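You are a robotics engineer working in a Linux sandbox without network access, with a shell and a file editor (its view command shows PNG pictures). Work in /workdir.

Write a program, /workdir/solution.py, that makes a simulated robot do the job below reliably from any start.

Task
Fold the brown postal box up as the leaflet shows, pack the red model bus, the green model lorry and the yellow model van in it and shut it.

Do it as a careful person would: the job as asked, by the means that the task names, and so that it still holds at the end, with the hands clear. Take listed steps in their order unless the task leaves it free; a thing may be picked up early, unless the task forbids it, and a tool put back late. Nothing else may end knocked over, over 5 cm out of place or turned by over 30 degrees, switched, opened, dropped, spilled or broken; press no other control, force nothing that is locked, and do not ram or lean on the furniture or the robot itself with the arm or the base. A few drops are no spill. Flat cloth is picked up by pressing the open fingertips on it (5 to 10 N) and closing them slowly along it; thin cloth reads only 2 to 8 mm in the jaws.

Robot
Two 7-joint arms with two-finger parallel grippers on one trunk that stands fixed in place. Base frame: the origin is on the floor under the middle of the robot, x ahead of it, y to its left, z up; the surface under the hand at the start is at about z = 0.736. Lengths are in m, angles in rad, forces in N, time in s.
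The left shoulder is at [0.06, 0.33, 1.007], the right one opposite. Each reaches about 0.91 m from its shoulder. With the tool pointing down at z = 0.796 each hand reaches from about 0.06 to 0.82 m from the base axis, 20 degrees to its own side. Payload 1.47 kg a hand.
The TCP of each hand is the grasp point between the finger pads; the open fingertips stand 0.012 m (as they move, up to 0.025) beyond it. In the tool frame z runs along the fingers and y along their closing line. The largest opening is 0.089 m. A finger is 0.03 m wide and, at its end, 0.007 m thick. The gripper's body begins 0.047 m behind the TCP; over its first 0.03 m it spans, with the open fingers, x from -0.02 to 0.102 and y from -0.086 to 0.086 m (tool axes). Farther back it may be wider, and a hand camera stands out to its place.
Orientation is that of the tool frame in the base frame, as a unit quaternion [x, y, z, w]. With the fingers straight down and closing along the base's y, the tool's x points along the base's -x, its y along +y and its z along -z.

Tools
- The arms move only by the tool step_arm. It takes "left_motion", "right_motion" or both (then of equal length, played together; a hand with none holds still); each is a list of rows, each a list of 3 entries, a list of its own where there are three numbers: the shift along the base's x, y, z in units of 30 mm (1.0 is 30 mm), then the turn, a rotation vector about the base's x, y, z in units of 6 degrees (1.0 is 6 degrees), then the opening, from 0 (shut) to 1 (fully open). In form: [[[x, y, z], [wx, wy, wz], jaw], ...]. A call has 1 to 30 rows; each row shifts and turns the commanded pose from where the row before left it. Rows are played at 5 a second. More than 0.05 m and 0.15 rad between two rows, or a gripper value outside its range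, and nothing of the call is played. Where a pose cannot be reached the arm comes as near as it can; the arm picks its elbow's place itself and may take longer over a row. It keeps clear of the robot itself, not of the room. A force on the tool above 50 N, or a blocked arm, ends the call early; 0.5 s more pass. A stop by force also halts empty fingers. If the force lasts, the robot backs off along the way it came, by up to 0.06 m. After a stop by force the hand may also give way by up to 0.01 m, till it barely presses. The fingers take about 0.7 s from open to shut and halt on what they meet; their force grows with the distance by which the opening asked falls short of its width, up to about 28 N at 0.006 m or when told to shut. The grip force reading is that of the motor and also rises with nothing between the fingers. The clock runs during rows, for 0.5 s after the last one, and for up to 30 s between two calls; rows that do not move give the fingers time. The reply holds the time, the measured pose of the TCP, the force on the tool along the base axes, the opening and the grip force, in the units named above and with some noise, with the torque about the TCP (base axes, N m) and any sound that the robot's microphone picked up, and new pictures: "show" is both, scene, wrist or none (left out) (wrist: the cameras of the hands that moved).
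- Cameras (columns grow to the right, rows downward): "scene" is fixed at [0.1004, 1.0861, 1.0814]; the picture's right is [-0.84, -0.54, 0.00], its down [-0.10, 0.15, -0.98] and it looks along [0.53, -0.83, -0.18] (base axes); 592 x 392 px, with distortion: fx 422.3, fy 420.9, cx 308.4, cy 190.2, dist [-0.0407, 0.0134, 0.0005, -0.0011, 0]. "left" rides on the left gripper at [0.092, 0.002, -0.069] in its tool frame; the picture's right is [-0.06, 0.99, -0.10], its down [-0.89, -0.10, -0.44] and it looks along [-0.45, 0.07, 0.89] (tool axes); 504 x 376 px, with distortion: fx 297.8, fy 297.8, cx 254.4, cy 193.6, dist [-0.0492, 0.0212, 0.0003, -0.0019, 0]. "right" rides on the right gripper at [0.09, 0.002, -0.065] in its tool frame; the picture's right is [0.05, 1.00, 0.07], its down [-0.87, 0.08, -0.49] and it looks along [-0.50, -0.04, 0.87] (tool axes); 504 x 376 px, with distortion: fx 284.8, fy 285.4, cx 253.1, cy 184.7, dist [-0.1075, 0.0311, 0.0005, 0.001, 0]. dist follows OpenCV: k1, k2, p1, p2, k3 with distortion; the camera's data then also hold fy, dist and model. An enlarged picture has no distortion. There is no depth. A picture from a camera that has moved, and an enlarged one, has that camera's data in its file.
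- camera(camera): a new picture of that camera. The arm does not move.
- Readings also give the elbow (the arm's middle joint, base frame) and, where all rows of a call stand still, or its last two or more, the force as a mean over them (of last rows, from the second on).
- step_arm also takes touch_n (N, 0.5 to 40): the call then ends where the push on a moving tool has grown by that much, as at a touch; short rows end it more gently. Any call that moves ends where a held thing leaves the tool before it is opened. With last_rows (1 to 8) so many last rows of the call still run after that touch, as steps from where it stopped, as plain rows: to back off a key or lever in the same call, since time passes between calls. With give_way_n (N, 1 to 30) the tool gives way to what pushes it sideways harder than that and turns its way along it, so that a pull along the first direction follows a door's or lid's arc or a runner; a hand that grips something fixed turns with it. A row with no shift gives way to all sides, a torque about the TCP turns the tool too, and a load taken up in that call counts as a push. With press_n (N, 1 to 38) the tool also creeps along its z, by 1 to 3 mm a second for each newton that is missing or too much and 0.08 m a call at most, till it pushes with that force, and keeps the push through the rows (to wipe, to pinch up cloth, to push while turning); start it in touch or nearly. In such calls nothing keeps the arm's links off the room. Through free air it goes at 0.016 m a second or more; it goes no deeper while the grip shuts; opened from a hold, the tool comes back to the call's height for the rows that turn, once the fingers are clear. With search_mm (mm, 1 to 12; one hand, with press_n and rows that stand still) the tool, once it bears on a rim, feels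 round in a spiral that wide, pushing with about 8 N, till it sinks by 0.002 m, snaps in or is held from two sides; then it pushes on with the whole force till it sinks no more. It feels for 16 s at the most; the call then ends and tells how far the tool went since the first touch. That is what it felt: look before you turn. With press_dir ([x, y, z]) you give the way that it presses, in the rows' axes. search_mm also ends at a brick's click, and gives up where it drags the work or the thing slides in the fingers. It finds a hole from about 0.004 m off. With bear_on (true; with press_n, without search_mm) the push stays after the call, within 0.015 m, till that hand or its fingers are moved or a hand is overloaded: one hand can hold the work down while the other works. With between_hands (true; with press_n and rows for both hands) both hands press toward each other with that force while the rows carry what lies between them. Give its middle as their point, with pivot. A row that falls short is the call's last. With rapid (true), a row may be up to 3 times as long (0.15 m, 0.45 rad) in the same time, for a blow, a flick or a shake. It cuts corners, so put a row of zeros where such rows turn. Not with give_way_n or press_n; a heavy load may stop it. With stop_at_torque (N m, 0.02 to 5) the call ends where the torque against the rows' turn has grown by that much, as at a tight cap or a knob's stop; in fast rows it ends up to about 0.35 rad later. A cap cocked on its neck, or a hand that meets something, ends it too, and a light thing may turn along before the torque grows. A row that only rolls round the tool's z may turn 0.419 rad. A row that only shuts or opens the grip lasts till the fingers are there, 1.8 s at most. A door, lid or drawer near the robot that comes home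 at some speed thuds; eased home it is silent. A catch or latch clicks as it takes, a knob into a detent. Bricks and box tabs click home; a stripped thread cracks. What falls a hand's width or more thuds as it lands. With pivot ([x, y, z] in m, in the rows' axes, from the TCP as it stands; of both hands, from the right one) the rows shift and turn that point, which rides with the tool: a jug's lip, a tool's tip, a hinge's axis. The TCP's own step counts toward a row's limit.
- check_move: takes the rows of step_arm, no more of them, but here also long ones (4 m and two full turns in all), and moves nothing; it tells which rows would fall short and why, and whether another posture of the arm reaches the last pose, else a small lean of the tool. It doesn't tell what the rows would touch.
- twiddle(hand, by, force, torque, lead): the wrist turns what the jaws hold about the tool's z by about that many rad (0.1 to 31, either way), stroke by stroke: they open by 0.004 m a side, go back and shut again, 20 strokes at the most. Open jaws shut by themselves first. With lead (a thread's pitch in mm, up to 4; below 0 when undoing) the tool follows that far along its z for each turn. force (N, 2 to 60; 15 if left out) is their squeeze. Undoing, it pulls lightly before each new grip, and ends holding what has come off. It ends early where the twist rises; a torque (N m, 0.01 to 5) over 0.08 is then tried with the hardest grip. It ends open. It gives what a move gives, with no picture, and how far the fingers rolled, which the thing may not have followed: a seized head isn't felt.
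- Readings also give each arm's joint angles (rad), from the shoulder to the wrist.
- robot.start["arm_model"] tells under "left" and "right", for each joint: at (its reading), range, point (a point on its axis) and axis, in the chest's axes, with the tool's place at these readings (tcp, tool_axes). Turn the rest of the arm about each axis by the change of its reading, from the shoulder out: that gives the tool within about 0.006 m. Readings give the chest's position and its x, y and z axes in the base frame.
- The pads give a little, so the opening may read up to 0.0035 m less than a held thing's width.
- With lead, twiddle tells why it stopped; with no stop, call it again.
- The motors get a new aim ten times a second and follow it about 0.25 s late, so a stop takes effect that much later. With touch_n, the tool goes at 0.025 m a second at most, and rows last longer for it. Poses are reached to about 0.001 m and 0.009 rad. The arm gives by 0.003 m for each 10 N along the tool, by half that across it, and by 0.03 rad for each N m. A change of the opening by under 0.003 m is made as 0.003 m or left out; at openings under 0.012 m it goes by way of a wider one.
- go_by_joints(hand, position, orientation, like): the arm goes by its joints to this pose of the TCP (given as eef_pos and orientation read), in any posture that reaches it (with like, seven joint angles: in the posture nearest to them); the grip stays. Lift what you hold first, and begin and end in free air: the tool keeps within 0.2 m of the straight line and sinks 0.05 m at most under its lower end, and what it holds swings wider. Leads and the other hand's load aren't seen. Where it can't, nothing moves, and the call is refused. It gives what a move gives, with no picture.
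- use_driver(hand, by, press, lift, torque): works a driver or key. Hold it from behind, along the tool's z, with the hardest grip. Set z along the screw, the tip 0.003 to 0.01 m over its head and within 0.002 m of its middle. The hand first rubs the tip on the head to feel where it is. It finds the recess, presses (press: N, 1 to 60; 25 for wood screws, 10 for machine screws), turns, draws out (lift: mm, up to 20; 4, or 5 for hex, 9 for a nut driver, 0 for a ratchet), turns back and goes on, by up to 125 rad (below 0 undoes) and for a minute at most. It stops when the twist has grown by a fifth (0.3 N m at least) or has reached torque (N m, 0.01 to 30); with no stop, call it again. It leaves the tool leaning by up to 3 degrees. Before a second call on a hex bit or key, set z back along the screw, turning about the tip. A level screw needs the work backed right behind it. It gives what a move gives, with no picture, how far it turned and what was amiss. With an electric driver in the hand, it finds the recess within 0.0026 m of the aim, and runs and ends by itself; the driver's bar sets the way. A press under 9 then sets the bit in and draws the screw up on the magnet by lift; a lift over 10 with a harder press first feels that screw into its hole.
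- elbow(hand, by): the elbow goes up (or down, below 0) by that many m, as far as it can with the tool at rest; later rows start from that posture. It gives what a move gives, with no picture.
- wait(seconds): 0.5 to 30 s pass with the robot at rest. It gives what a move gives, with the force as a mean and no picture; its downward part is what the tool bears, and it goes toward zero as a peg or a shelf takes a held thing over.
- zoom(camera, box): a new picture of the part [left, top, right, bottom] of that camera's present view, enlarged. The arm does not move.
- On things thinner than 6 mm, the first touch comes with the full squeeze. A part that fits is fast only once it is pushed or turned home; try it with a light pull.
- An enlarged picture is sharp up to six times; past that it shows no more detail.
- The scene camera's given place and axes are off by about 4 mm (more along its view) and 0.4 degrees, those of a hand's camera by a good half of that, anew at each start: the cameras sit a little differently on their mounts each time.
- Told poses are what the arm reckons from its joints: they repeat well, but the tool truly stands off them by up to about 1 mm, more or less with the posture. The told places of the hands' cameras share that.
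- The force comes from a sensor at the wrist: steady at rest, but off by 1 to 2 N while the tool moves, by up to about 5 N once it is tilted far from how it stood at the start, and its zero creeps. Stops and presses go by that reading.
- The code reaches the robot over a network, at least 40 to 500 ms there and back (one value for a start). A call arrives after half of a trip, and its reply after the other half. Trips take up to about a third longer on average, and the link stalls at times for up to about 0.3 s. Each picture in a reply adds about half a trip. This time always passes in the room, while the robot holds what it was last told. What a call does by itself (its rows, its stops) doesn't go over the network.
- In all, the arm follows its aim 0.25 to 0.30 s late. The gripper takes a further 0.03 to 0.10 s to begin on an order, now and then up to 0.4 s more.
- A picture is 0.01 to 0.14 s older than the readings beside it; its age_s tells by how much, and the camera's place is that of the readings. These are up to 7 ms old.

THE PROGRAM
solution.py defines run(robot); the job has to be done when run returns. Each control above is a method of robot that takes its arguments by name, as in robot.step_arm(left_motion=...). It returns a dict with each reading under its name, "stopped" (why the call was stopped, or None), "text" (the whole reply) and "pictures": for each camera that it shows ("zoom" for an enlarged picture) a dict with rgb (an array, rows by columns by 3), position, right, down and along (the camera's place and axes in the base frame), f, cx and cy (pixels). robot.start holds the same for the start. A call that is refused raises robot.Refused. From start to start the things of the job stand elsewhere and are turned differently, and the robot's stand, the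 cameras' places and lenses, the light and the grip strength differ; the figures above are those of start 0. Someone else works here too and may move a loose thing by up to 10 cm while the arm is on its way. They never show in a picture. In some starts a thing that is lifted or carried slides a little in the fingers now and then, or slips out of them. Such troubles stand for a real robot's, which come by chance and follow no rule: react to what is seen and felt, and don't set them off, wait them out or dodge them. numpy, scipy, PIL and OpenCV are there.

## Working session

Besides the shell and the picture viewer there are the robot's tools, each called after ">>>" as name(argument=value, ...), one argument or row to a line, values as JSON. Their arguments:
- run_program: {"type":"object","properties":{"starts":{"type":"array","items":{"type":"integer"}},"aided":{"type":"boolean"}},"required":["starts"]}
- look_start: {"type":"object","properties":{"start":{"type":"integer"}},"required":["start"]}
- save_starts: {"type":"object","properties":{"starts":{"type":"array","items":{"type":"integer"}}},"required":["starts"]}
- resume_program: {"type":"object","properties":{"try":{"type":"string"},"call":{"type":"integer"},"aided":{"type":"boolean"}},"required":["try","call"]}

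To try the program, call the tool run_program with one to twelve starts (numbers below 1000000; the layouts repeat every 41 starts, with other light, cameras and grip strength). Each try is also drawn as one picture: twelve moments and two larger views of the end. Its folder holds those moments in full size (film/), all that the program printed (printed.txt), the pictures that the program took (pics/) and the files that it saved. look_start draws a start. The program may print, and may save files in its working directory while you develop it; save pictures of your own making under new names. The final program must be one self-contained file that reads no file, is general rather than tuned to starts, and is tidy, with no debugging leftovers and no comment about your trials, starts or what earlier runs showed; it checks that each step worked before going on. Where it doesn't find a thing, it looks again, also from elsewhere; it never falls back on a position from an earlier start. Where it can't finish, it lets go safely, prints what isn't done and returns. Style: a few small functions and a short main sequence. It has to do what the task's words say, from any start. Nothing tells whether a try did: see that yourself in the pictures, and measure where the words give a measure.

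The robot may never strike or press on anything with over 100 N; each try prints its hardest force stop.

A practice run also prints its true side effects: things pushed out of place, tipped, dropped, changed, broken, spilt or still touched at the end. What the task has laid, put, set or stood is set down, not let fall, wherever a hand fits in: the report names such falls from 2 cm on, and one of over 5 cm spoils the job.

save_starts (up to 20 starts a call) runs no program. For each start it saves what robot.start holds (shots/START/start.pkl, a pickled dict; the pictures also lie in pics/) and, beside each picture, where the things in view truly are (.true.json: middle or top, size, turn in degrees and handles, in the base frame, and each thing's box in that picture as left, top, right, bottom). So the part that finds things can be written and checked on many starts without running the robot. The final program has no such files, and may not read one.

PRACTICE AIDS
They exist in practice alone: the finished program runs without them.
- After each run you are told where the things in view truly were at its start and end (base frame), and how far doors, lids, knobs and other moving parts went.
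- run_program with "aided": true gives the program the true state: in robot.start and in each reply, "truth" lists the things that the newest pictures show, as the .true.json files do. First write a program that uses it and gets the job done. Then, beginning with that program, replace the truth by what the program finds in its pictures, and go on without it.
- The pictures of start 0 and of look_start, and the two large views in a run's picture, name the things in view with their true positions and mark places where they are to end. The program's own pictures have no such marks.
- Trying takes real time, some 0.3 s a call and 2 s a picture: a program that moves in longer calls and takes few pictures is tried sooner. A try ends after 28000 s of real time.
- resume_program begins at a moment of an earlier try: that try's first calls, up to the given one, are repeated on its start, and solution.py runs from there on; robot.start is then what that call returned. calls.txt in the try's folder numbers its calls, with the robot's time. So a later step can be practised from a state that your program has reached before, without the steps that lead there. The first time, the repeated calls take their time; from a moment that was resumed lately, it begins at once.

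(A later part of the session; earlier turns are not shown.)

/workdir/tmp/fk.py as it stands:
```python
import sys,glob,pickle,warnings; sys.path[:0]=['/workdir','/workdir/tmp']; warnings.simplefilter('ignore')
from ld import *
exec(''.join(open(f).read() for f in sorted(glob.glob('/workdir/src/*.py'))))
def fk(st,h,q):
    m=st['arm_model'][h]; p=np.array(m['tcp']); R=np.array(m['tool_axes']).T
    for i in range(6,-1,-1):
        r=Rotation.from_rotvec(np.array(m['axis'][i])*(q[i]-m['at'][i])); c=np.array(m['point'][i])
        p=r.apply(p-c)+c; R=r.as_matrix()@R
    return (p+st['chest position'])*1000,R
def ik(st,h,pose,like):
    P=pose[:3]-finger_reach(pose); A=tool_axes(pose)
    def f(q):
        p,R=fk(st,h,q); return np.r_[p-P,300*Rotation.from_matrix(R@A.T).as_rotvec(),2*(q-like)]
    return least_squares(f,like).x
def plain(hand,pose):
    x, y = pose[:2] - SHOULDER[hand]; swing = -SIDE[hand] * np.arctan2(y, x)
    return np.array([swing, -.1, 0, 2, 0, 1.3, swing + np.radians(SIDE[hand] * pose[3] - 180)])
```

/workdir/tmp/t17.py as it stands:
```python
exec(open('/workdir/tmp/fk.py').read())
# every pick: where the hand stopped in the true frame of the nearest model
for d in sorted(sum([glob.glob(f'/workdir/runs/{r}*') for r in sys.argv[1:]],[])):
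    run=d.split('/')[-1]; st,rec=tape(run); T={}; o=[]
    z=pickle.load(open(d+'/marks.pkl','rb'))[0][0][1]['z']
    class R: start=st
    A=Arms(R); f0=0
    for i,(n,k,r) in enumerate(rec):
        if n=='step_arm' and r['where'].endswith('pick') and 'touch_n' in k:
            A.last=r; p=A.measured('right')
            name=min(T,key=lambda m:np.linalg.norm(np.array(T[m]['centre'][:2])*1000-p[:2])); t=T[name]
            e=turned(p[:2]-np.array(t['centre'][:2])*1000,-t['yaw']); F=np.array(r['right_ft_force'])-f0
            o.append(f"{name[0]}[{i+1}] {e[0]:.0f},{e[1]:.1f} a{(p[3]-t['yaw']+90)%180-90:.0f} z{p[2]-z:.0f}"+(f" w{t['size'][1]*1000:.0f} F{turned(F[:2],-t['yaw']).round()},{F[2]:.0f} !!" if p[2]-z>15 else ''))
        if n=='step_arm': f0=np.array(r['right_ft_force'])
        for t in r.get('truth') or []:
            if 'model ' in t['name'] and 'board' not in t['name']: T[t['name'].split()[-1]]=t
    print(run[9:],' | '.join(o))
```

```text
truly, at the end (base frame, m): brown postal box left lid wing middle [0.475, 0.236, 0.771], turned to 98.1 degrees (shut 90.0, open 0.0); brown postal box left side middle [0.473, 0.244, 0.764], turned to 89.4 degrees (shut 90.0, open 0.0); brown postal box right lid wing middle [0.451, 0.079, 0.771], turned to 96.0 degrees (shut 90.0, open 0.0); brown postal box lid middle [0.467, 0.157, 0.79], turned to 91.6 degrees (shut 90.0, open 0.0); brown postal box right back ear middle [0.519, 0.091, 0.764], turned to 89.4 degrees (shut 90.0, open 0.0); brown postal box right side middle [0.447, 0.073, 0.764], turned to 89.4 degrees (shut 90.0, open 0.0); brown postal box wall top middle [0.392, 0.169, 0.789], turned to 85.9 degrees (shut 90.0, open 0.0); brown postal box back wall middle [0.532, 0.148, 0.764], turned to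 87.5 degrees (shut 90.0, open 0.0); brown postal box lid flap middle [0.4, 0.168, 0.77], turned to 88.0 degrees (shut 90.0, open 0.0); brown postal box inner wall middle [0.396, 0.168, 0.764], turned to 93.3 degrees (shut 90.0, open 0.0); brown postal box front wall middle [0.389, 0.169, 0.764], turned to 89.4 degrees (shut 90.0, open 0.0); model board middle [0.501, -0.164, 0.741], turned -89.0 degrees
truly, parts that move: brown postal box inner wall turns from 90 (shut) to 0 (open) degrees: -0 at the start, -0.3 to 143.1 on the way, 93.3 at the end; brown postal box wall top turns from 90 (shut) to 0 (open) degrees: -0 at the start, -0 to 87.3 on the way, 85.9 at the end; brown postal box front wall turns from 90 (shut) to 0 (open) degrees: -0 at the start, -0 to 90.6 on the way, 89.4 at the end; brown postal box right front ear turns from 90 (shut) to 0 (open) degrees: -0 at the start, -37.4 to 159.6 on the way, 89.6 at the end; brown postal box left front ear turns from 90 (shut) to 0 (open) degrees: -0 at the start, -31.1 to 159.4 on the way, 89.6 at the end; brown postal box right side turns from 90 (shut) to 0 (open) degrees: -0 at the start, -0 to 149.1 on the way, 89.4 at the end; brown postal box left side turns from 90 (shut) to 0 (open) degrees: -0 at the start, -0 to 147.6 on the way, 89.4 at the end; brown postal box back wall turns from 90 (shut) to 0 (open) degrees: -0 at the start, -0.4 to 90.5 on the way, 87.5 at the end

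start 94: the program ran to its end; ended at 1083 s after 440 calls; force stops 0; side effects: none; picture: runs/051_start94/film.png
truly, at the start (base frame, m): brown postal box middle [0.572, 0.149, 0.747], turned -91.0 degrees; red model bus middle [0.661, -0.153, 0.765], turned -123.0 degrees; brown postal box inside top [0.573, 0.149, 0.748], turned -91.0 degrees; green model lorry middle [0.547, -0.069, 0.764], turned -135.0 degrees; yellow model van middle [0.622, -0.097, 0.765], turned -63.0 degrees; light tent light switch middle [0.532, -0.418, 0.849], turned to -10.0 degrees (shut -10.0, open 10.0); brown postal box inner wall middle [0.417, 0.151, 0.747], turned to -0.0 degrees (shut 90.0, open 0.0); brown postal box wall top middle [0.446, 0.151, 0.747], turned to -0.0 degrees (shut 90.0, open 0.0); brown postal box front wall middle [0.474, 0.15, 0.747], turned to -0.0 degrees (shut 90.0, open 0.0); brown postal box left front ear middle [0.476, 0.262, 0.747], turned to -0.0 degrees (shut 90.0, open 0.0); model board middle [0.607, -0.118, 0.75], turned 53.0 degrees; brown postal box right front ear middle [0.473, 0.038, 0.747], turned to -0.0 degrees (shut 90.0, open 0.0); brown postal box left side middle [0.573, 0.261, 0.747], turned to -0.0 degrees (shut 90.0, open 0.0); brown postal box right side middle [0.57, 0.037, 0.747], turned to -0.0 degrees (shut 90.0, open 0.0); brown postal box back wall middle [0.669, 0.148, 0.747], turned to -0.0 degrees (shut 90.0, open 0.0); brown postal box left back ear middle [0.67, 0.26, 0.747], turned to 0.0 degrees (shut 90.0, open 0.0)
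truly, at the end (base frame, m): brown postal box right lid wing middle [0.45, 0.058, 0.78], turned to 98.4 degrees (shut 90.0, open 0.0); brown postal box left lid wing middle [0.45, 0.216, 0.78], turned to 100.1 degrees (shut 90.0, open 0.0); brown postal box right side middle [0.446, 0.05, 0.772], turned to 89.5 degrees (shut 90.0, open 0.0); brown postal box left side middle [0.446, 0.224, 0.772], turned to 89.7 degrees (shut 90.0, open 0.0); brown postal box lid middle [0.453, 0.137, 0.799], turned to 91.8 degrees (shut 90.0, open 0.0); brown postal box back wall middle [0.518, 0.137, 0.772], turned to 87.5 degrees (shut 90.0, open 0.0); brown postal box wall top middle [0.377, 0.137, 0.798], turned to 85.5 degrees (shut 90.0, open 0.0); brown postal box lid flap middle [0.386, 0.137, 0.778], turned to 87.8 degrees (shut 90.0, open 0.0); brown postal box inner wall middle [0.381, 0.137, 0.773], turned to 93.7 degrees (shut 90.0, open 0.0); brown postal box front wall middle [0.374, 0.137, 0.772], turned to 89.5 degrees (shut 90.0, open 0.0); model board middle [0.608, -0.118, 0.75], turned 53.0 degrees
truly, parts that move: light tent light switch turns from -10 (shut) to 10 (open) degrees: -10 at the start, -10 to -10 on the way, -10 at the end; brown postal box inner wall turns from 90 (shut) to 0 (open) degrees: -0 at the start, -0.7 to 146.3 on the way, 93.7 at the end; brown postal box wall top turns from 90 (shut) to 0 (open) degrees: -0 at the start, -0.8 to 86.9 on the way, 85.5 at the end; brown postal box front wall turns from 90 (shut) to 0 (open) degrees: -0 at the start, -0 to 90.6 on the way, 89.5 at the end; brown postal box left front ear turns from 90 (shut) to 0 (open) degrees: -0 at the start, -28.1 to 160.2 on the way, 89.6 at the end; brown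 postal box right front ear turns from 90 (shut) to 0 (open) degrees: -0 at the start, -41.1 to 159.2 on the way, 89.6 at the end; brown postal box left side turns from 90 (shut) to 0 (open) degrees: -0 at the start, -0 to 146.9 on the way, 89.7 at the end; brown postal box right side turns from 90 (shut) to 0 (open) degrees: -0 at the start, -0 to 150 on the way, 89.5 at the end

start 102: the program ran to its end; ended at 1050 s after 428 calls; force stops 0; side effects: none; picture: runs/051_start102/film.png
truly, at the start (base frame, m): brown postal box middle [0.451, 0.075, 0.738], turned -68.0 degrees; red model bus middle [0.542, -0.209, 0.757], turned -142.0 degrees; brown postal box inside top [0.452, 0.076, 0.74], turned -68.0 degrees; green model lorry middle [0.585, -0.261, 0.757], turned 66.0 degrees; yellow model van middle [0.612, -0.321, 0.757], turned -126.0 degrees; brown postal box left side middle [0.408, 0.179, 0.738], turned to -0.0 degrees (shut 90.0, open 0.0); brown postal box back wall middle [0.541, 0.112, 0.738], turned to -0.0 degrees (shut 90.0, open 0.0); brown postal box left back ear middle [0.498, 0.215, 0.738], turned to 0.0 degrees (shut 90.0, open 0.0); brown postal box front wall middle [0.36, 0.039, 0.738], turned to -0.0 degrees (shut 90.0, open 0.0); brown postal box left front ear middle [0.318, 0.143, 0.738], turned to -0.0 degrees (shut 90.0, open 0.0); brown postal box wall top middle [0.334, 0.028, 0.738], turned to -0.0 degrees (shut 90.0, open 0.0); brown postal box right side middle [0.493, -0.029, 0.738], turned to -0.0 degrees (shut 90.0, open 0.0); brown postal box inner wall middle [0.307, 0.017, 0.738], turned to -0.0 degrees (shut 90.0, open 0.0); brown postal box right back ear middle [0.582, 0.008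, 0.738], turned to 0.0 degrees (shut 90.0, open 0.0); brown postal box lid middle [0.626, 0.146, 0.738], turned to 0.0 degrees (shut 90.0, open 0.0); brown postal box right front ear middle [0.402, -0.065, 0.738], turned to -0.0 degrees (shut 90.0, open 0.0)
truly, at the end (base frame, m): brown postal box middle [0.348, 0.092, 0.738], turned -91.0 degrees; brown postal box left lid wing middle [0.353, 0.171, 0.77], turned to 99.3 degrees (shut 90.0, open 0.0); brown postal box right lid wing middle [0.351, 0.013, 0.77], turned to 98.0 degrees (shut 90.0, open 0.0); brown postal box left side middle [0.349, 0.179, 0.764], turned to 89.5 degrees (shut 90.0, open 0.0); brown postal box right side middle [0.347, 0.006, 0.764], turned to 89.5 degrees (shut 90.0, open 0.0); brown postal box lid middle [0.355, 0.092, 0.789], turned to 92.6 degrees (shut 90.0, open 0.0); brown postal box back wall middle [0.42, 0.092, 0.764], turned to 87.6 degrees (shut 90.0, open 0.0); brown postal box wall top middle [0.279, 0.093, 0.79], turned to 86.4 degrees (shut 90.0, open 0.0); brown postal box lid flap middle [0.288, 0.093, 0.768], turned to 87.1 degrees (shut 90.0, open 0.0); brown postal box inner wall middle [0.283, 0.093, 0.765], turned to 92.8 degrees (shut 90.0, open 0.0); brown postal box front wall middle [0.276, 0.093, 0.764], turned to 89.4 degrees (shut 90.0, open 0.0); model board middle [0.575, -0.267, 0.741], turned 41.0 degrees; small yellow t-shirt middle [0.54, 0.54, 0.767], its own corners (two of the hem, then the upper outer ends) [[0.487, 0.52, 0.738], [0.495, 0.583, 0.738], [0.514, 0.634, 0.738], [0.586, 0.526, 0.738]], the middle of its top edge [0.524, 0.59, 0.77], 21% lying open
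truly, parts that move: brown postal box left side turns from 90 (shut) to 0 (open) degrees: -0 at the start, -0 to 150.3 on the way, 89.5 at the end; brown postal box back wall turns from 90 (shut) to 0 (open) degrees: -0 at the start, -0.6 to 90.5 on the way, 87.6 at the end; brown postal box left back ear turns from 90 (shut) to 0 (open) degrees: 0 at the start, -42 to 159.1 on the way, 89.4 at the end; brown postal box front wall turns from 90 (shut) to 0 (open) degrees: -0 at the start, -0 to 90.6 on the way, 89.4 at the end; brown postal box left front ear turns from 90 (shut) to 0 (open) degrees: -0 at the start, -42 to 160.1 on the way, 89.6 at the end; brown postal box wall top turns from 90 (shut) to 0 (open) degrees: -0 at the start, -0.4 to 87.6 on the way, 86.4 at the end; brown postal box right side turns from 90 (shut) to 0 (open) degrees: -0 at the start, -0 to 149 on the way, 89.5 at the end; brown postal box inner wall turns from 90 (shut) to 0 (open) degrees: -0 at the start, -0 to 140.9 on the way, 92.8 at the end

start 106: the program ran to its end; ended at 945 s after 396 calls; force stops 0; side effects: none; picture: runs/051_start106/film.png
truly, at the start (base frame, m): brown postal box middle [0.572, 0.155, 0.735], turned -87.0 degrees; red model bus middle [0.422, -0.133, 0.753], turned -94.0 degrees; brown postal box inside top [0.574, 0.155, 0.737], turned -87.0 degrees; green model lorry middle [0.473, -0.162, 0.753], turned 81.0 degrees; yellow model van middle [0.54, -0.132, 0.754], turned -126.0 degrees; brown postal box left side middle [0.566, 0.267, 0.735], turned to -0.0 degrees (shut 90.0, open 0.0); brown postal box left back ear middle [0.662, 0.272, 0.735], turned to 0.0 degrees (shut 90.0, open 0.0); brown postal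 box back wall middle [0.669, 0.16, 0.735], turned to -0.0 degrees (shut 90.0, open 0.0); model board middle [0.489, -0.154, 0.738], turned 90.0 degrees; brown postal box left front ear middle [0.468, 0.261, 0.735], turned to -0.0 degrees (shut 90.0, open 0.0); brown postal box left lid wing middle [0.758, 0.267, 0.735], turned to 0.0 degrees (shut 90.0, open 0.0); brown postal box front wall middle [0.475, 0.149, 0.735], turned to -0.0 degrees (shut 90.0, open 0.0); brown postal box lid middle [0.761, 0.166, 0.735], turned to 0.0 degrees (shut 90.0, open 0.0); brown postal box wall top middle [0.446, 0.148, 0.735], turned to -0.0 degrees (shut 90.0, open 0.0); brown postal box right side middle [0.578, 0.043, 0.735], turned to -0.0 degrees (shut 90.0, open 0.0); brown postal box right back ear middle [0.675, 0.048, 0.735], turned to 0.0 degrees (shut 90.0, open 0.0)
truly, at the end (base frame, m): brown postal box middle [0.434, 0.153, 0.735], turned -90.0 degrees; red model bus middle [0.432, 0.2, 0.748], turned 2.0 degrees; brown postal box inside top [0.435, 0.153, 0.737], turned -90.0 degrees; green model lorry middle [0.437, 0.158, 0.747], turned 180.0 degrees; yellow model van middle [0.437, 0.113, 0.748], turned 0.0 degrees; model board middle [0.489, -0.154, 0.738], turned 90.0 degrees; brown postal box right lid wing middle [0.595, 0.075, 0.818], turned to 97.5 degrees (shut 90.0, open 0.0); brown postal box right side middle [0.434, 0.067, 0.761], turned to 89.0 degrees (shut 90.0, open 0.0); brown postal box right back ear middle [0.505, 0.095, 0.761], turned to 83.7 degrees (shut 90.0, open 0.0); brown postal box left side middle [0.433, 0.24, 0.761], turned to 89.3 degrees (shut 90.0, open 0.0); brown postal box lid flap middle [0.656, 0.155, 0.861], turned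 to 55.2 degrees (shut 90.0, open 0.0); brown postal box lid middle [0.603, 0.155, 0.801], turned to 3.7 degrees (shut 90.0, open 0.0); brown postal box back wall middle [0.527, 0.154, 0.749], turned to 32.1 degrees (shut 90.0, open 0.0); brown postal box left lid wing middle [0.593, 0.234, 0.818], turned to 97.0 degrees (shut 90.0, open 0.0); brown postal box wall top middle [0.365, 0.153, 0.786], turned to 86.8 degrees (shut 90.0, open 0.0); brown postal box left back ear middle [0.504, 0.212, 0.761], turned to 84.3 degrees (shut 90.0, open 0.0)
truly, parts that move: brown postal box left side turns from 90 (shut) to 0 (open) degrees: -0 at the start, -0 to 146.8 on the way, 89.3 at the end; brown postal box left back ear turns from 90 (shut) to 0 (open) degrees: 0 at the start, -27.9 to 162.4 on the way, 84.3 at the end; brown postal box back wall turns from 90 (shut) to 0 (open) degrees: -0 at the start, -0.1 to 80.3 on the way, 32.1 at the end; brown postal box left front ear turns from 90 (shut) to 0 (open) degrees: -0 at the start, -27.9 to 160.7 on the way, 89.6 at the end; brown postal box left lid wing turns from 90 (shut) to 0 (open) degrees: 0 at the start, 0 to 165.4 on the way, 97 at the end; brown postal box front wall turns from 90 (shut) to 0 (open) degrees: -0 at the start, -0 to 90.6 on the way, 89.4 at the end; brown postal box lid turns from 90 (shut) to 0 (open) degrees: 0 at the start, 0 to 13.1 on the way, 3.7 at the end; brown postal box wall top turns from 90 (shut) to 0 (open) degrees: -0 at the start, -1.8 to 88 on the way, 86.8 at the end

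start 87: the program ran to its end; ended at 939 s after 418 calls; force stops 0; side effects: none; picture: runs/051_start87/film.png
truly, at the start (base frame, m): brown postal box middle [0.415, 0.103, 0.74], turned -47.0 degrees; red model bus middle [0.43, -0.112, 0.759], turned 162.0 degrees; brown postal box inside top [0.416, 0.105, 0.742], turned -47.0 degrees; green model lorry middle [0.415, -0.182, 0.759], turned 85.0 degrees; yellow model van middle [0.42, -0.269, 0.759], turned -179.0 degrees; brown postal box back wall middle [0.486, 0.17, 0.74], turned to -0.0 degrees (shut 90.0, open 0.0); brown postal box right back ear middle [0.562, 0.088, 0.74], turned to 0.0 degrees (shut 90.0, open 0.0); brown postal box lid middle [0.553, 0.233, 0.74], turned to 0.0 degrees (shut 90.0, open 0.0); brown postal box right lid wing middle [0.624, 0.161, 0.74], turned to 0.0 degrees (shut 90.0, open 0.0); brown postal box right side middle [0.491, 0.021, 0.74], turned to -0.0 degrees (shut 90.0, open 0.0); brown postal box left back ear middle [0.409, 0.251, 0.74], turned to 0.0 degrees (shut 90.0, open 0.0); brown postal box left lid wing middle [0.486, 0.309, 0.74], turned to 0.0 degrees (shut 90.0, open 0.0); brown postal box lid flap middle [0.617, 0.292, 0.74], turned to 0.0 degrees (shut 90.0, open 0.0); brown postal box left side middle [0.338, 0.185, 0.74], turned to -0.0 degrees (shut 90.0, open 0.0); brown postal box front wall middle [0.343, 0.037, 0.74], turned to -0.0 degrees (shut 90.0, open 0.0); brown postal box right front ear middle [0.42, -0.045, 0.74], turned to -0.0 degrees (shut 90.0, open 0.0)
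truly, at the end (base frame, m): brown postal box middle [0.349, 0.09, 0.74], turned -90.0 degrees; brown postal box left lid wing middle [0.353, 0.17, 0.773], turned to 97.2 degrees (shut 90.0, open 0.0); brown postal box right lid wing middle [0.353, 0.01, 0.773], turned to 96.5 degrees (shut 90.0, open 0.0); brown postal box left back ear middle [0.417, 0.148, 0.766], turned to 89.4 degrees (shut 90.0, open 0.0); brown postal box left side middle [0.349, 0.177, 0.766], turned to 89.5 degrees (shut 90.0, open 0.0); brown postal box right side middle [0.349, 0.003, 0.766], turned to 89.5 degrees (shut 90.0, open 0.0); brown postal box lid middle [0.356, 0.09, 0.792], turned to 92.0 degrees (shut 90.0, open 0.0); brown postal box back wall middle [0.422, 0.09, 0.766], turned to 87.5 degrees (shut 90.0, open 0.0); brown postal box wall top middle [0.28, 0.09, 0.792], turned to 86.8 degrees (shut 90.0, open 0.0); brown postal box lid flap middle [0.289, 0.09, 0.771], turned to 87.7 degrees (shut 90.0, open 0.0); brown postal box inner wall middle [0.284, 0.09, 0.767], turned to 92.4 degrees (shut 90.0, open 0.0); brown postal box front wall middle [0.277, 0.09, 0.766], turned to 89.4 degrees (shut 90.0, open 0.0); model board middle [0.431, -0.193, 0.743], turned -13.0 degrees
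truly, parts that move: brown postal box back wall turns from 90 (shut) to 0 (open) degrees: -0 at the start, -0.6 to 90.5 on the way, 87.5 at the end; brown postal box right back ear turns from 90 (shut) to 0 (open) degrees: 0 at the start, -48.6 to 159.2 on the way, 89.4 at the end; brown postal box lid turns from 90 (shut) to 0 (open) degrees: 0 at the start, 0 to 92 on the way, 92 at the end; brown postal box right lid wing turns from 90 (shut) to 0 (open) degrees: 0 at the start, 0 to 164.8 on the way, 96.5 at the end; brown postal box right side turns from 90 (shut) to 0 (open) degrees: -0 at the start, -0 to 151.9 on the way, 89.5 at the end; brown postal box left back ear turns from 90 (shut) to 0 (open) degrees: 0 at the start, -37 to 159.9 on the way, 89.4 at the end; brown postal box left lid wing turns from 90 (shut) to 0 (open) degrees: 0 at the start, 0 to 166.1 on the way, 97.2 at the end; brown postal box lid flap turns from 90 (shut) to 0 (open) degrees: 0 at the start, 0 to 137.2 on the way, 87.7 at the end

start 93: the program ran to its end; ended at 1124 s after 489 calls; force stops 0; side effects: none; picture: runs/051_start93/film.png
truly, at the start (base frame, m): brown postal box middle [0.576, 0.028, 0.745], turned 46.0 degrees; red model bus middle [0.455, -0.193, 0.763], turned -149.0 degrees; brown postal box inside top [0.575, 0.029, 0.747], turned 46.0 degrees; green model lorry middle [0.478, -0.249, 0.763], turned 77.0 degrees; yellow model van middle [0.518, -0.272, 0.764], turned 74.0 degrees; model board middle [0.486, -0.247, 0.748], turned 24.0 degrees; brown postal box left lid wing middle [0.367, 0.088, 0.745], turned to 0.0 degrees (shut 90.0, open 0.0); brown postal box left back ear middle [0.429, 0.014, 0.745], turned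 to 0.0 degrees (shut 90.0, open 0.0); brown postal box lid middle [0.44, 0.159, 0.745], turned to 0.0 degrees (shut 90.0, open 0.0); brown postal box back wall middle [0.506, 0.095, 0.745], turned to -0.0 degrees (shut 90.0, open 0.0); brown postal box left front ear middle [0.569, -0.12, 0.745], turned to -0.0 degrees (shut 90.0, open 0.0); brown postal box left side middle [0.498, -0.053, 0.745], turned to -0.0 degrees (shut 90.0, open 0.0); brown postal box lid flap middle [0.377, 0.22, 0.745], turned to 0.0 degrees (shut 90.0, open 0.0); brown postal box right lid wing middle [0.508, 0.234, 0.745], turned to 0.0 degrees (shut 90.0, open 0.0); light tent middle [0.61, -0.739, 1.04], turned -82.0 degrees; brown postal box right back ear middle [0.584, 0.176, 0.745], turned to 0.0 degrees (shut 90.0, open 0.0)
truly, at the end (base frame, m): brown postal box right lid wing middle [0.39, 0.057, 0.776], turned to 88.4 degrees (shut 90.0, open 0.0); brown postal box left lid wing middle [0.389, 0.218, 0.777], turned to 101.3 degrees (shut 90.0, open 0.0); brown postal box right side middle [0.386, 0.053, 0.771], turned to 90.7 degrees (shut 90.0, open 0.0); brown postal box left side middle [0.385, 0.226, 0.771], turned to 89.3 degrees (shut 90.0, open 0.0); brown postal box lid middle [0.393, 0.14, 0.796], turned to 93.0 degrees (shut 90.0, open 0.0); brown postal box back wall middle [0.458, 0.14, 0.771], turned to 87.6 degrees (shut 90.0, open 0.0); brown postal box wall top middle [0.317, 0.139, 0.797], turned to 86.6 degrees (shut 90.0, open 0.0); brown postal box lid flap middle [0.325, 0.14, 0.774], turned to 86.7 degrees (shut 90.0, open 0.0); brown postal box inner wall middle [0.321, 0.139, 0.772], turned to 92.6 degrees (shut 90.0, open 0.0); brown postal box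 front wall middle [0.314, 0.139, 0.771], turned to 89.4 degrees (shut 90.0, open 0.0); model board middle [0.486, -0.247, 0.748], turned 24.0 degrees; small yellow t-shirt middle [0.621, 0.544, 0.774], its own corners (two of the hem, then the upper outer ends) [[0.566, 0.53, 0.745], [0.581, 0.592, 0.745], [0.607, 0.64, 0.745], [0.665, 0.524, 0.745]], the middle of its top edge [0.611, 0.595, 0.777], 21% lying open
truly, parts that move: brown postal box left lid wing turns from 90 (shut) to 0 (open) degrees: 0 at the start, 0 to 172 on the way, 101.3 at the end; brown postal box left back ear turns from 90 (shut) to 0 (open) degrees: 0 at the start, -39.1 to 159.1 on the way, 89.4 at the end; brown postal box lid turns from 90 (shut) to 0 (open) degrees: 0 at the start, -0.8 to 93 on the way, 93 at the end; brown postal box back wall turns from 90 (shut) to 0 (open) degrees: -0 at the start, -0.2 to 90.5 on the way, 87.6 at the end; brown postal box left front ear turns from 90 (shut) to 0 (open) degrees: -0 at the start, -39.1 to 158.1 on the way, 89.6 at the end; brown postal box left side turns from 90 (shut) to 0 (open) degrees: -0 at the start, -0 to 149.5 on the way, 89.3 at the end; brown postal box lid flap turns from 90 (shut) to 0 (open) degrees: 0 at the start, 0 to 139.5 on the way, 86.7 at the end; brown postal box right lid wing turns from 90 (shut) to 0 (open) degrees: 0 at the start, 0 to 162.5 on the way, 88.4 at the end

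start 100: the program ran to its end; ended at 920 s after 448 calls; force stops 0; side effects: none; picture: runs/051_start100/film.png
truly, at the start (base frame, m): brown postal box middle [0.518, 0.186, 0.738], turned -166.0 degrees; red model bus middle [0.503, -0.198, 0.756], turned 57.0 degrees; brown postal box inside top [0.518, 0.184, 0.74], turned -166.0 degrees; green model lorry middle [0.42, -0.098, 0.757], turned -90.0 degrees; yellow model van middle [0.457, -0.149, 0.757], turned -132.0 degrees; brown postal box right side middle [0.409, 0.158, 0.738], turned to -0.0 degrees (shut 90.0, open 0.0); model board middle [0.442, -0.164, 0.741], turned -140.0 degrees; brown postal box right back ear middle [0.433, 0.064, 0.738], turned to 0.0 degrees (shut 90.0, open 0.0); brown postal box right front ear middle [0.385, 0.253, 0.738], turned to -0.0 degrees (shut 90.0, open 0.0); brown postal box back wall middle [0.542, 0.092, 0.738], turned to -0.0 degrees (shut 90.0, open 0.0); brown postal box front wall middle [0.494, 0.28, 0.738], turned to -0.0 degrees (shut 90.0, open 0.0); brown postal box wall top middle [0.487, 0.308, 0.738], turned to -0.0 degrees (shut 90.0, open 0.0); brown postal box right lid wing middle [0.467, -0.026, 0.738], turned to 0.0 degrees (shut 90.0, open 0.0); brown postal box lid flap middle [0.586, -0.082, 0.738], turned to 0.0 degrees (shut 90.0, open 0.0); brown postal box inner wall middle [0.48, 0.336, 0.738], turned to -0.0 degrees (shut 90.0, open 0.0); brown postal box lid middle [0.565, 0.002, 0.738], turned to 0.0 degrees (shut 90.0, open 0.0)
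truly, at the end (base frame, m): brown postal box middle [0.397, 0.117, 0.738], turned -90.0 degrees; red model bus middle [0.399, 0.046, 0.75], turned 180.0 degrees; brown postal box inside top [0.398, 0.117, 0.74], turned -90.0 degrees; green model lorry middle [0.395, 0.119, 0.751], turned -1.0 degrees; yellow model van middle [0.391, 0.077, 0.751], turned -180.0 degrees; model board middle [0.442, -0.164, 0.741], turned -140.0 degrees; brown postal box right side middle [0.397, 0.03, 0.764], turned to 89.0 degrees (shut 90.0, open 0.0); brown postal box right back ear middle [0.468, 0.059, 0.764], turned to 83.5 degrees (shut 90.0, open 0.0); brown postal box right lid wing middle [0.558, 0.038, 0.82], turned to 97.8 degrees (shut 90.0, open 0.0); brown postal box wall top middle [0.328, 0.117, 0.789], turned to 86.5 degrees (shut 90.0, open 0.0); brown postal box left side middle [0.396, 0.204, 0.764], turned to 89.1 degrees (shut 90.0, open 0.0); brown postal box inner wall middle [0.332, 0.117, 0.764], turned to 92.7 degrees (shut 90.0, open 0.0); brown postal box front wall middle [0.325, 0.117, 0.764], turned to 89.4 degrees (shut 90.0, open 0.0); small yellow t-shirt middle [0.603, 0.607, 0.766], its own corners (two of the hem, then the upper outer ends) [[0.549, 0.593, 0.738], [0.564, 0.655, 0.738], [0.591, 0.703, 0.738], [0.647, 0.587, 0.738]], the middle of its top edge [0.594, 0.659, 0.77], 21% lying open; brown postal box left lid wing middle [0.558, 0.197, 0.82], turned to 97.6 degrees (shut 90.0, open 0.0); brown postal box left back ear middle [0.468, 0.176, 0.764], turned to 83.8 degrees (shut 90.0, open 0.0)
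truly, parts that move: brown postal box right side turns from 90 (shut) to 0 (open) degrees: -0 at the start, -0 to 152 on the way, 89 at the end; brown postal box right back ear turns from 90 (shut) to 0 (open) degrees: 0 at the start, -48.9 to 159.3 on the way, 83.5 at the end; brown postal box right front ear turns from 90 (shut) to 0 (open) degrees: -0 at the start, -48.9 to 158.4 on the way, 89.6 at the end; brown postal box back wall turns from 90 (shut) to 0 (open) degrees: -0 at the start, -0.5 to 79.8 on the way, 31.3 at the end; brown postal box front wall turns from 90 (shut) to 0 (open) degrees: -0 at the start, -0 to 92.4 on the way, 89.4 at the end; brown postal box wall top turns from 90 (shut) to 0 (open) degrees: -0 at the start, -0.7 to 87.8 on the way, 86.5 at the end; brown postal box right lid wing turns from 90 (shut) to 0 (open) degrees: 0 at the start, 0 to 167.2 on the way, 97.8 at the end; brown postal box lid flap turns from 90 (shut) to 0 (open) degrees: 0 at the start, 0 to 137.1 on the way, 54.6 at the end
```

```bash
cd /workdir && ./sm 051 30 | head -300; python3 tmp/t17.py 051
```

```text
== 82 s LS85 RS86 aj13 IW83 IW66 LS89 IW93 RW96 LW98 aj13 FL58 l:1,-1,13,0 b:0,43,15,0T92 v:-4,-42,13,0T180 LID92 FL88 [417] end 916.9 
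   [326]   DROP van [([-9.0, -251.0, 10.0, 10.0], 180)]
   [326] A step was broken off: the van is not in the grip.
   [343]   DROP bus [([17.0, -48.0, 15.0, -17.0], 92)]
   [343] A step was broken off: the bus is not in the grip.
== 84 s s s LS86 RS88 aj-1 aj-1 [192] end 392.6 
   [19] goal [408 100  -6] strain 69.0 18.0
   [144]    ! fold_inner_wall>overfold>prise_up left hand out of reach: row 4 (row 4: the arm would meet the robot's body; short by 0.003 m and 0.0 rad)
   [144] A step was broken off: a pose is out of reach.
   [191] Not done: folding, packing and shutting the box, because the inner wall does not stay folded.
== 87 s s s LS86 RS88 aj11 IW85 IW67 IW92 LW97 RW97 aj15 FL54 b:-1,42,14,0 v:-4,-42,14,0 l:-17,0,14,0T180 LID92 [418] end 938.0 
   [301]   DROP lorry [([-8.0, -42.0, 14.0, -11.0], 180)]
   [301] A step was broken off: the lorry is not in the grip.
   [329]   DROP lorry [([-52.0, -172.0, 11.0, 29.0], 180)]
   [329] A step was broken off: the lorry is not in the grip.
== 91 s s s s s s LS86 RS89 aj10 IW84 IW68 IW93 LW98 RW101 FL58 v:-4,-42,14,0 l:3,0,14,0 b:1,42,13,0 LID92 [447] end 964.8 
   [325]   DROP van [([-4.0, -162.0, 11.0, 13.0], 0)]
   [325] A step was broken off: the van is not in the grip.
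   [343]   DROP bus [([53.0, -202.0, 20.0, 76.0], 0)]
   [343] A step was broken off: the bus is not in the grip.
   [359] A step was broken off: the lorry is not in the grip.
== 93 s s s s s s s LS86 RS87 aj11 IW83 IW65 IW92 LW102 RW95 aj14 FL56 v:0,-28,14,-5T92 b:-3,42,13,0 LID93 [489] end 1123.1 
   [343]   DROP lorry [([4.0, -44.0, 13.0, 15.0], 0)]
   [343] A step was broken off: the lorry is not in the grip.
   [370]   DROP lorry [([4.0, -65.0, 13.0, 14.0], 0)]
   [370] A step was broken off: the lorry is not in the grip.
   [396] A step was broken off: something is in the way beside the lorry.
   [419] A step was broken off: something is in the way beside the lorry.
== 94 s LS86 RS87 aj15 IW85 IW67 LS89 IW93 LW97 LW100 RW99 FL55 RW98 v:0,-42,13,0 b:0,41,13,0 l:0,-2,13,0 LID92 [440] end 1081.8 
   [311] A step was broken off: the van is not in the grip.
   [326]   DROP lorry [([53.0, -183.0, 10.0, 19.0], 0)]
   [326] A step was broken off: the lorry is not in the grip.
   [344]   DROP bus [([36.0, -236.0, 16.0, -49.0], 13)]
   [344] A step was broken off: the bus is not in the grip.
== 100 s s s LS85 RS88 aj13 IW83 IW66 IW93 LW98 RW98 FL55 l:0,0,14,-1 v:-5,-41,14,0 [448] end 920.0 
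   [179]    ! lock_inner_wall left hand out of reach: row 11 (row 11: the arm would meet the robot's body; short by 0.004 m and 0.0 rad)
   [179] A step was broken off: a pose is out of reach.
   [319]   DROP bus [([5.0, -71.0, 13.0, -1.0], 0)]
   [319] A step was broken off: the bus is not in the grip.
   [371] A step was broken off: the bus is not in the grip.
   [400]   DROP van [([-15.0, -137.0, 11.0, 6.0], 0)]
   [400] A step was broken off: the van is not in the grip.
   [447] Not done: packing and shutting the box, because the bus cannot be found.
== 102 s s s LS87 RS86 aj10 IW82 IW66 IW93 LW99 RW98 FL56 b:2,43,14,1 v:-6,-43,14,0 l:2,0,14,0 LID93 [428] end 1048.7 
   [338]   DROP lorry [([159.0, -327.0, 20.0, 78.0], 0)]
   [338] A step was broken off: the lorry is not in the grip.
   [356]   DROP van [([108.0, -268.0, 11.0, -72.0], 0)]
   [356] A step was broken off: the van is not in the grip.
== 106 s LS85 RS86 aj11 IW85 IW54 LS89 IW92 LW97 RW98 aj14 FL55 l:3,1,13,0 v:4,-42,14,0 [396] end 944.6 
   [297]   DROP van [([66.0, -232.0, 16.0, -69.0], 15)]
   [297] A step was broken off: the van is not in the grip.
   [315]   DROP bus [([0.0, 42.0, 14.0, 2.0], 0)]
   [315] A step was broken off: the bus is not in the grip.
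   [394] Not done: packing and shutting the box, because the bus cannot be found.
== 113 s s s s s LS86 RS87 aj11 IW86 IW69 IW93 LW97 RW98 aj13 FL56 v:-3,-42,13,0 l:-2,1,14,0 b:0,42,13,0 LID26 FL62 LID92 [468] end 1108.7 
   [326]   DROP bus [([42.0, -276.0, 19.0, 14.0], 0)]
   [326] A step was broken off: the bus is not in the grip.
   [363]   DROP lorry [([28.0, -185.0, 11.0, 19.0], 0)]
   [363] A step was broken off: the lorry is not in the grip.
   [407] A step was broken off: the bus is not in the grip.
   [443]    ! shut the right forearm leant on something, up to 37 N
   [443]    ! shut stopped in row 8 (right hand): the arm was blocked
   [443] A step was broken off: stopped in row 8 (right hand): the arm was blocked
   [444]    ! look>look the right forearm leant on something, up to 15 N
== 117 s s s s s s LS85 RS88 aj11 IW85 IW68 IW92 LW98 RW98 FL55 l:2,-1,13,0 b:-3,42,13,0 v:-1,-42,14,0 LID92 [475] end 1039.5 
   [346]   DROP bus [([-3.0, 41.0, 13.0, -1.0], 0)]
   [346] A step was broken off: the bus is not in the grip.
   [375]    ! pack>pick stopped in row 1 (right hand): the force on the tool passed its limit at 50 N 
   [375] A step was broken off: stopped in row 1 (right hand): the force on the tool passed its limit at 50 N 
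   [406]   DROP bus [([-7.0, -56.0, 13.0, -1.0], 0)]
   [406] A step was broken off: the bus is not in the grip.
== 121 s s LS85 RS88 aj15 IW85 IW68 IW93 LW98 RW99 FL57 b:1,42,14,0 v:-1,-42,14,0 l:1,1,13,0 LID92 [375] end 870.7 
   [327] A step was broken off: the lorry is not in the grip.
Mon Jan  4 18:27:29 2027
100 b[314] -3,-0.5 a-1 z10 | l[340] 1,0.1 a0 z9 | b[369] 66,-20.5 a-89 z3 | v[395] -4,2.6 a-3 z10 | v[425] -7,1.0 a1 z0
102 b[304] 0,0.2 a1 z8 | l[333] 1,1.2 a0 z9 | v[351] -3,-0.8 a-1 z8 | v[375] -7,2.3 a0 z-0 | l[398] 1,0.9 a-0 z8
106 v[292] 0,-0.2 a-0 z8 | b[310] -1,-0.2 a-1 z8 | l[341] 2,0.7 a0 z8 | v[371] 1,0.8 a-3 z8
113 b[321] 4,0.1 a0 z9 | v[338] -5,-1.3 a-1 z9 | l[356] -1,0.2 a1 z21 w24 F[ 1. -0.],1 !! | l[358] -1,-0.4 a1 z21 w24 F[ 1. -0.],1 !! | l[381] 3,2.1 a-1 z0 | b[404] 4,1.0 a-0 z9 | b[421] 3,1.0 a-1 z9
117 l[325] -1,0.2 a0 z9 | b[341] 3,0.1 a0 z9 | b[371] -4,1.6 a1 z17 w24 F[-0. -0.],1 !! | b[373] -5,0.5 a1 z3 | b[400] -4,1.2 a0 z3 | b[423] 3,-1.9 a1 z11 | v[445] 3,0.8 a0 z9
121 b[288] 1,-0.2 a0 z9 | v[306] 3,-0.5 a-0 z9 | l[323] 53,0.7 a27 z20 w24 F[-0.  0.],0 !! | l[325] 54,0.5 a27 z21 w24 F[0. 0.],1 !! | l[344] 1,-0.2 a-1 z9
82 l[301] -1,0.2 a-0 z8 | v[321] 2,-0.3 a-1 z8 | b[338] 1,0.6 a-1 z8 | b[363] -1,-1.6 a0 z6 | v[386] 5,-4.5 a-1 z8
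84 
87 l[296] 0,-0.9 a1 z9 | l[324] 4,-0.8 a0 z3 | b[343] 3,0.4 a0 z9 | v[365] -5,-4.3 a1 z9 | l[388] 18,-2.3 a-1 z0
91 v[320] -4,2.1 a1 z10 | b[338] -0,1.7 a0 z10 | l[356] 0,1.5 a-0 z10 | v[378] -7,0.7 a-0 z0 | l[397] 1,4.1 a-0 z10 | b[416] 0,0.6 a1 z10
93 l[338] 0,-0.2 a0 z8 | l[365] 1,-1.7 a-0 z3 | l[395] 4,-1.9 a2 z45 w26 F[2. 6.],-14 !! | l[418] -4,-0.1 a0 z50 w26 F[4. 5.],-16 !! | v[440] 3,-0.6 a0 z8 | b[458] -4,0.2 a0 z8
94 v[308] -7,-0.3 a-1 z9 | l[321] 1,0.8 a0 z9 | b[339] 1,-0.6 a1 z9 | v[363] 2,-0.3 a0 z9 | b[387] 5,0.3 a-1 z9 | l[410] -3,-1.9 a-1 z1
```

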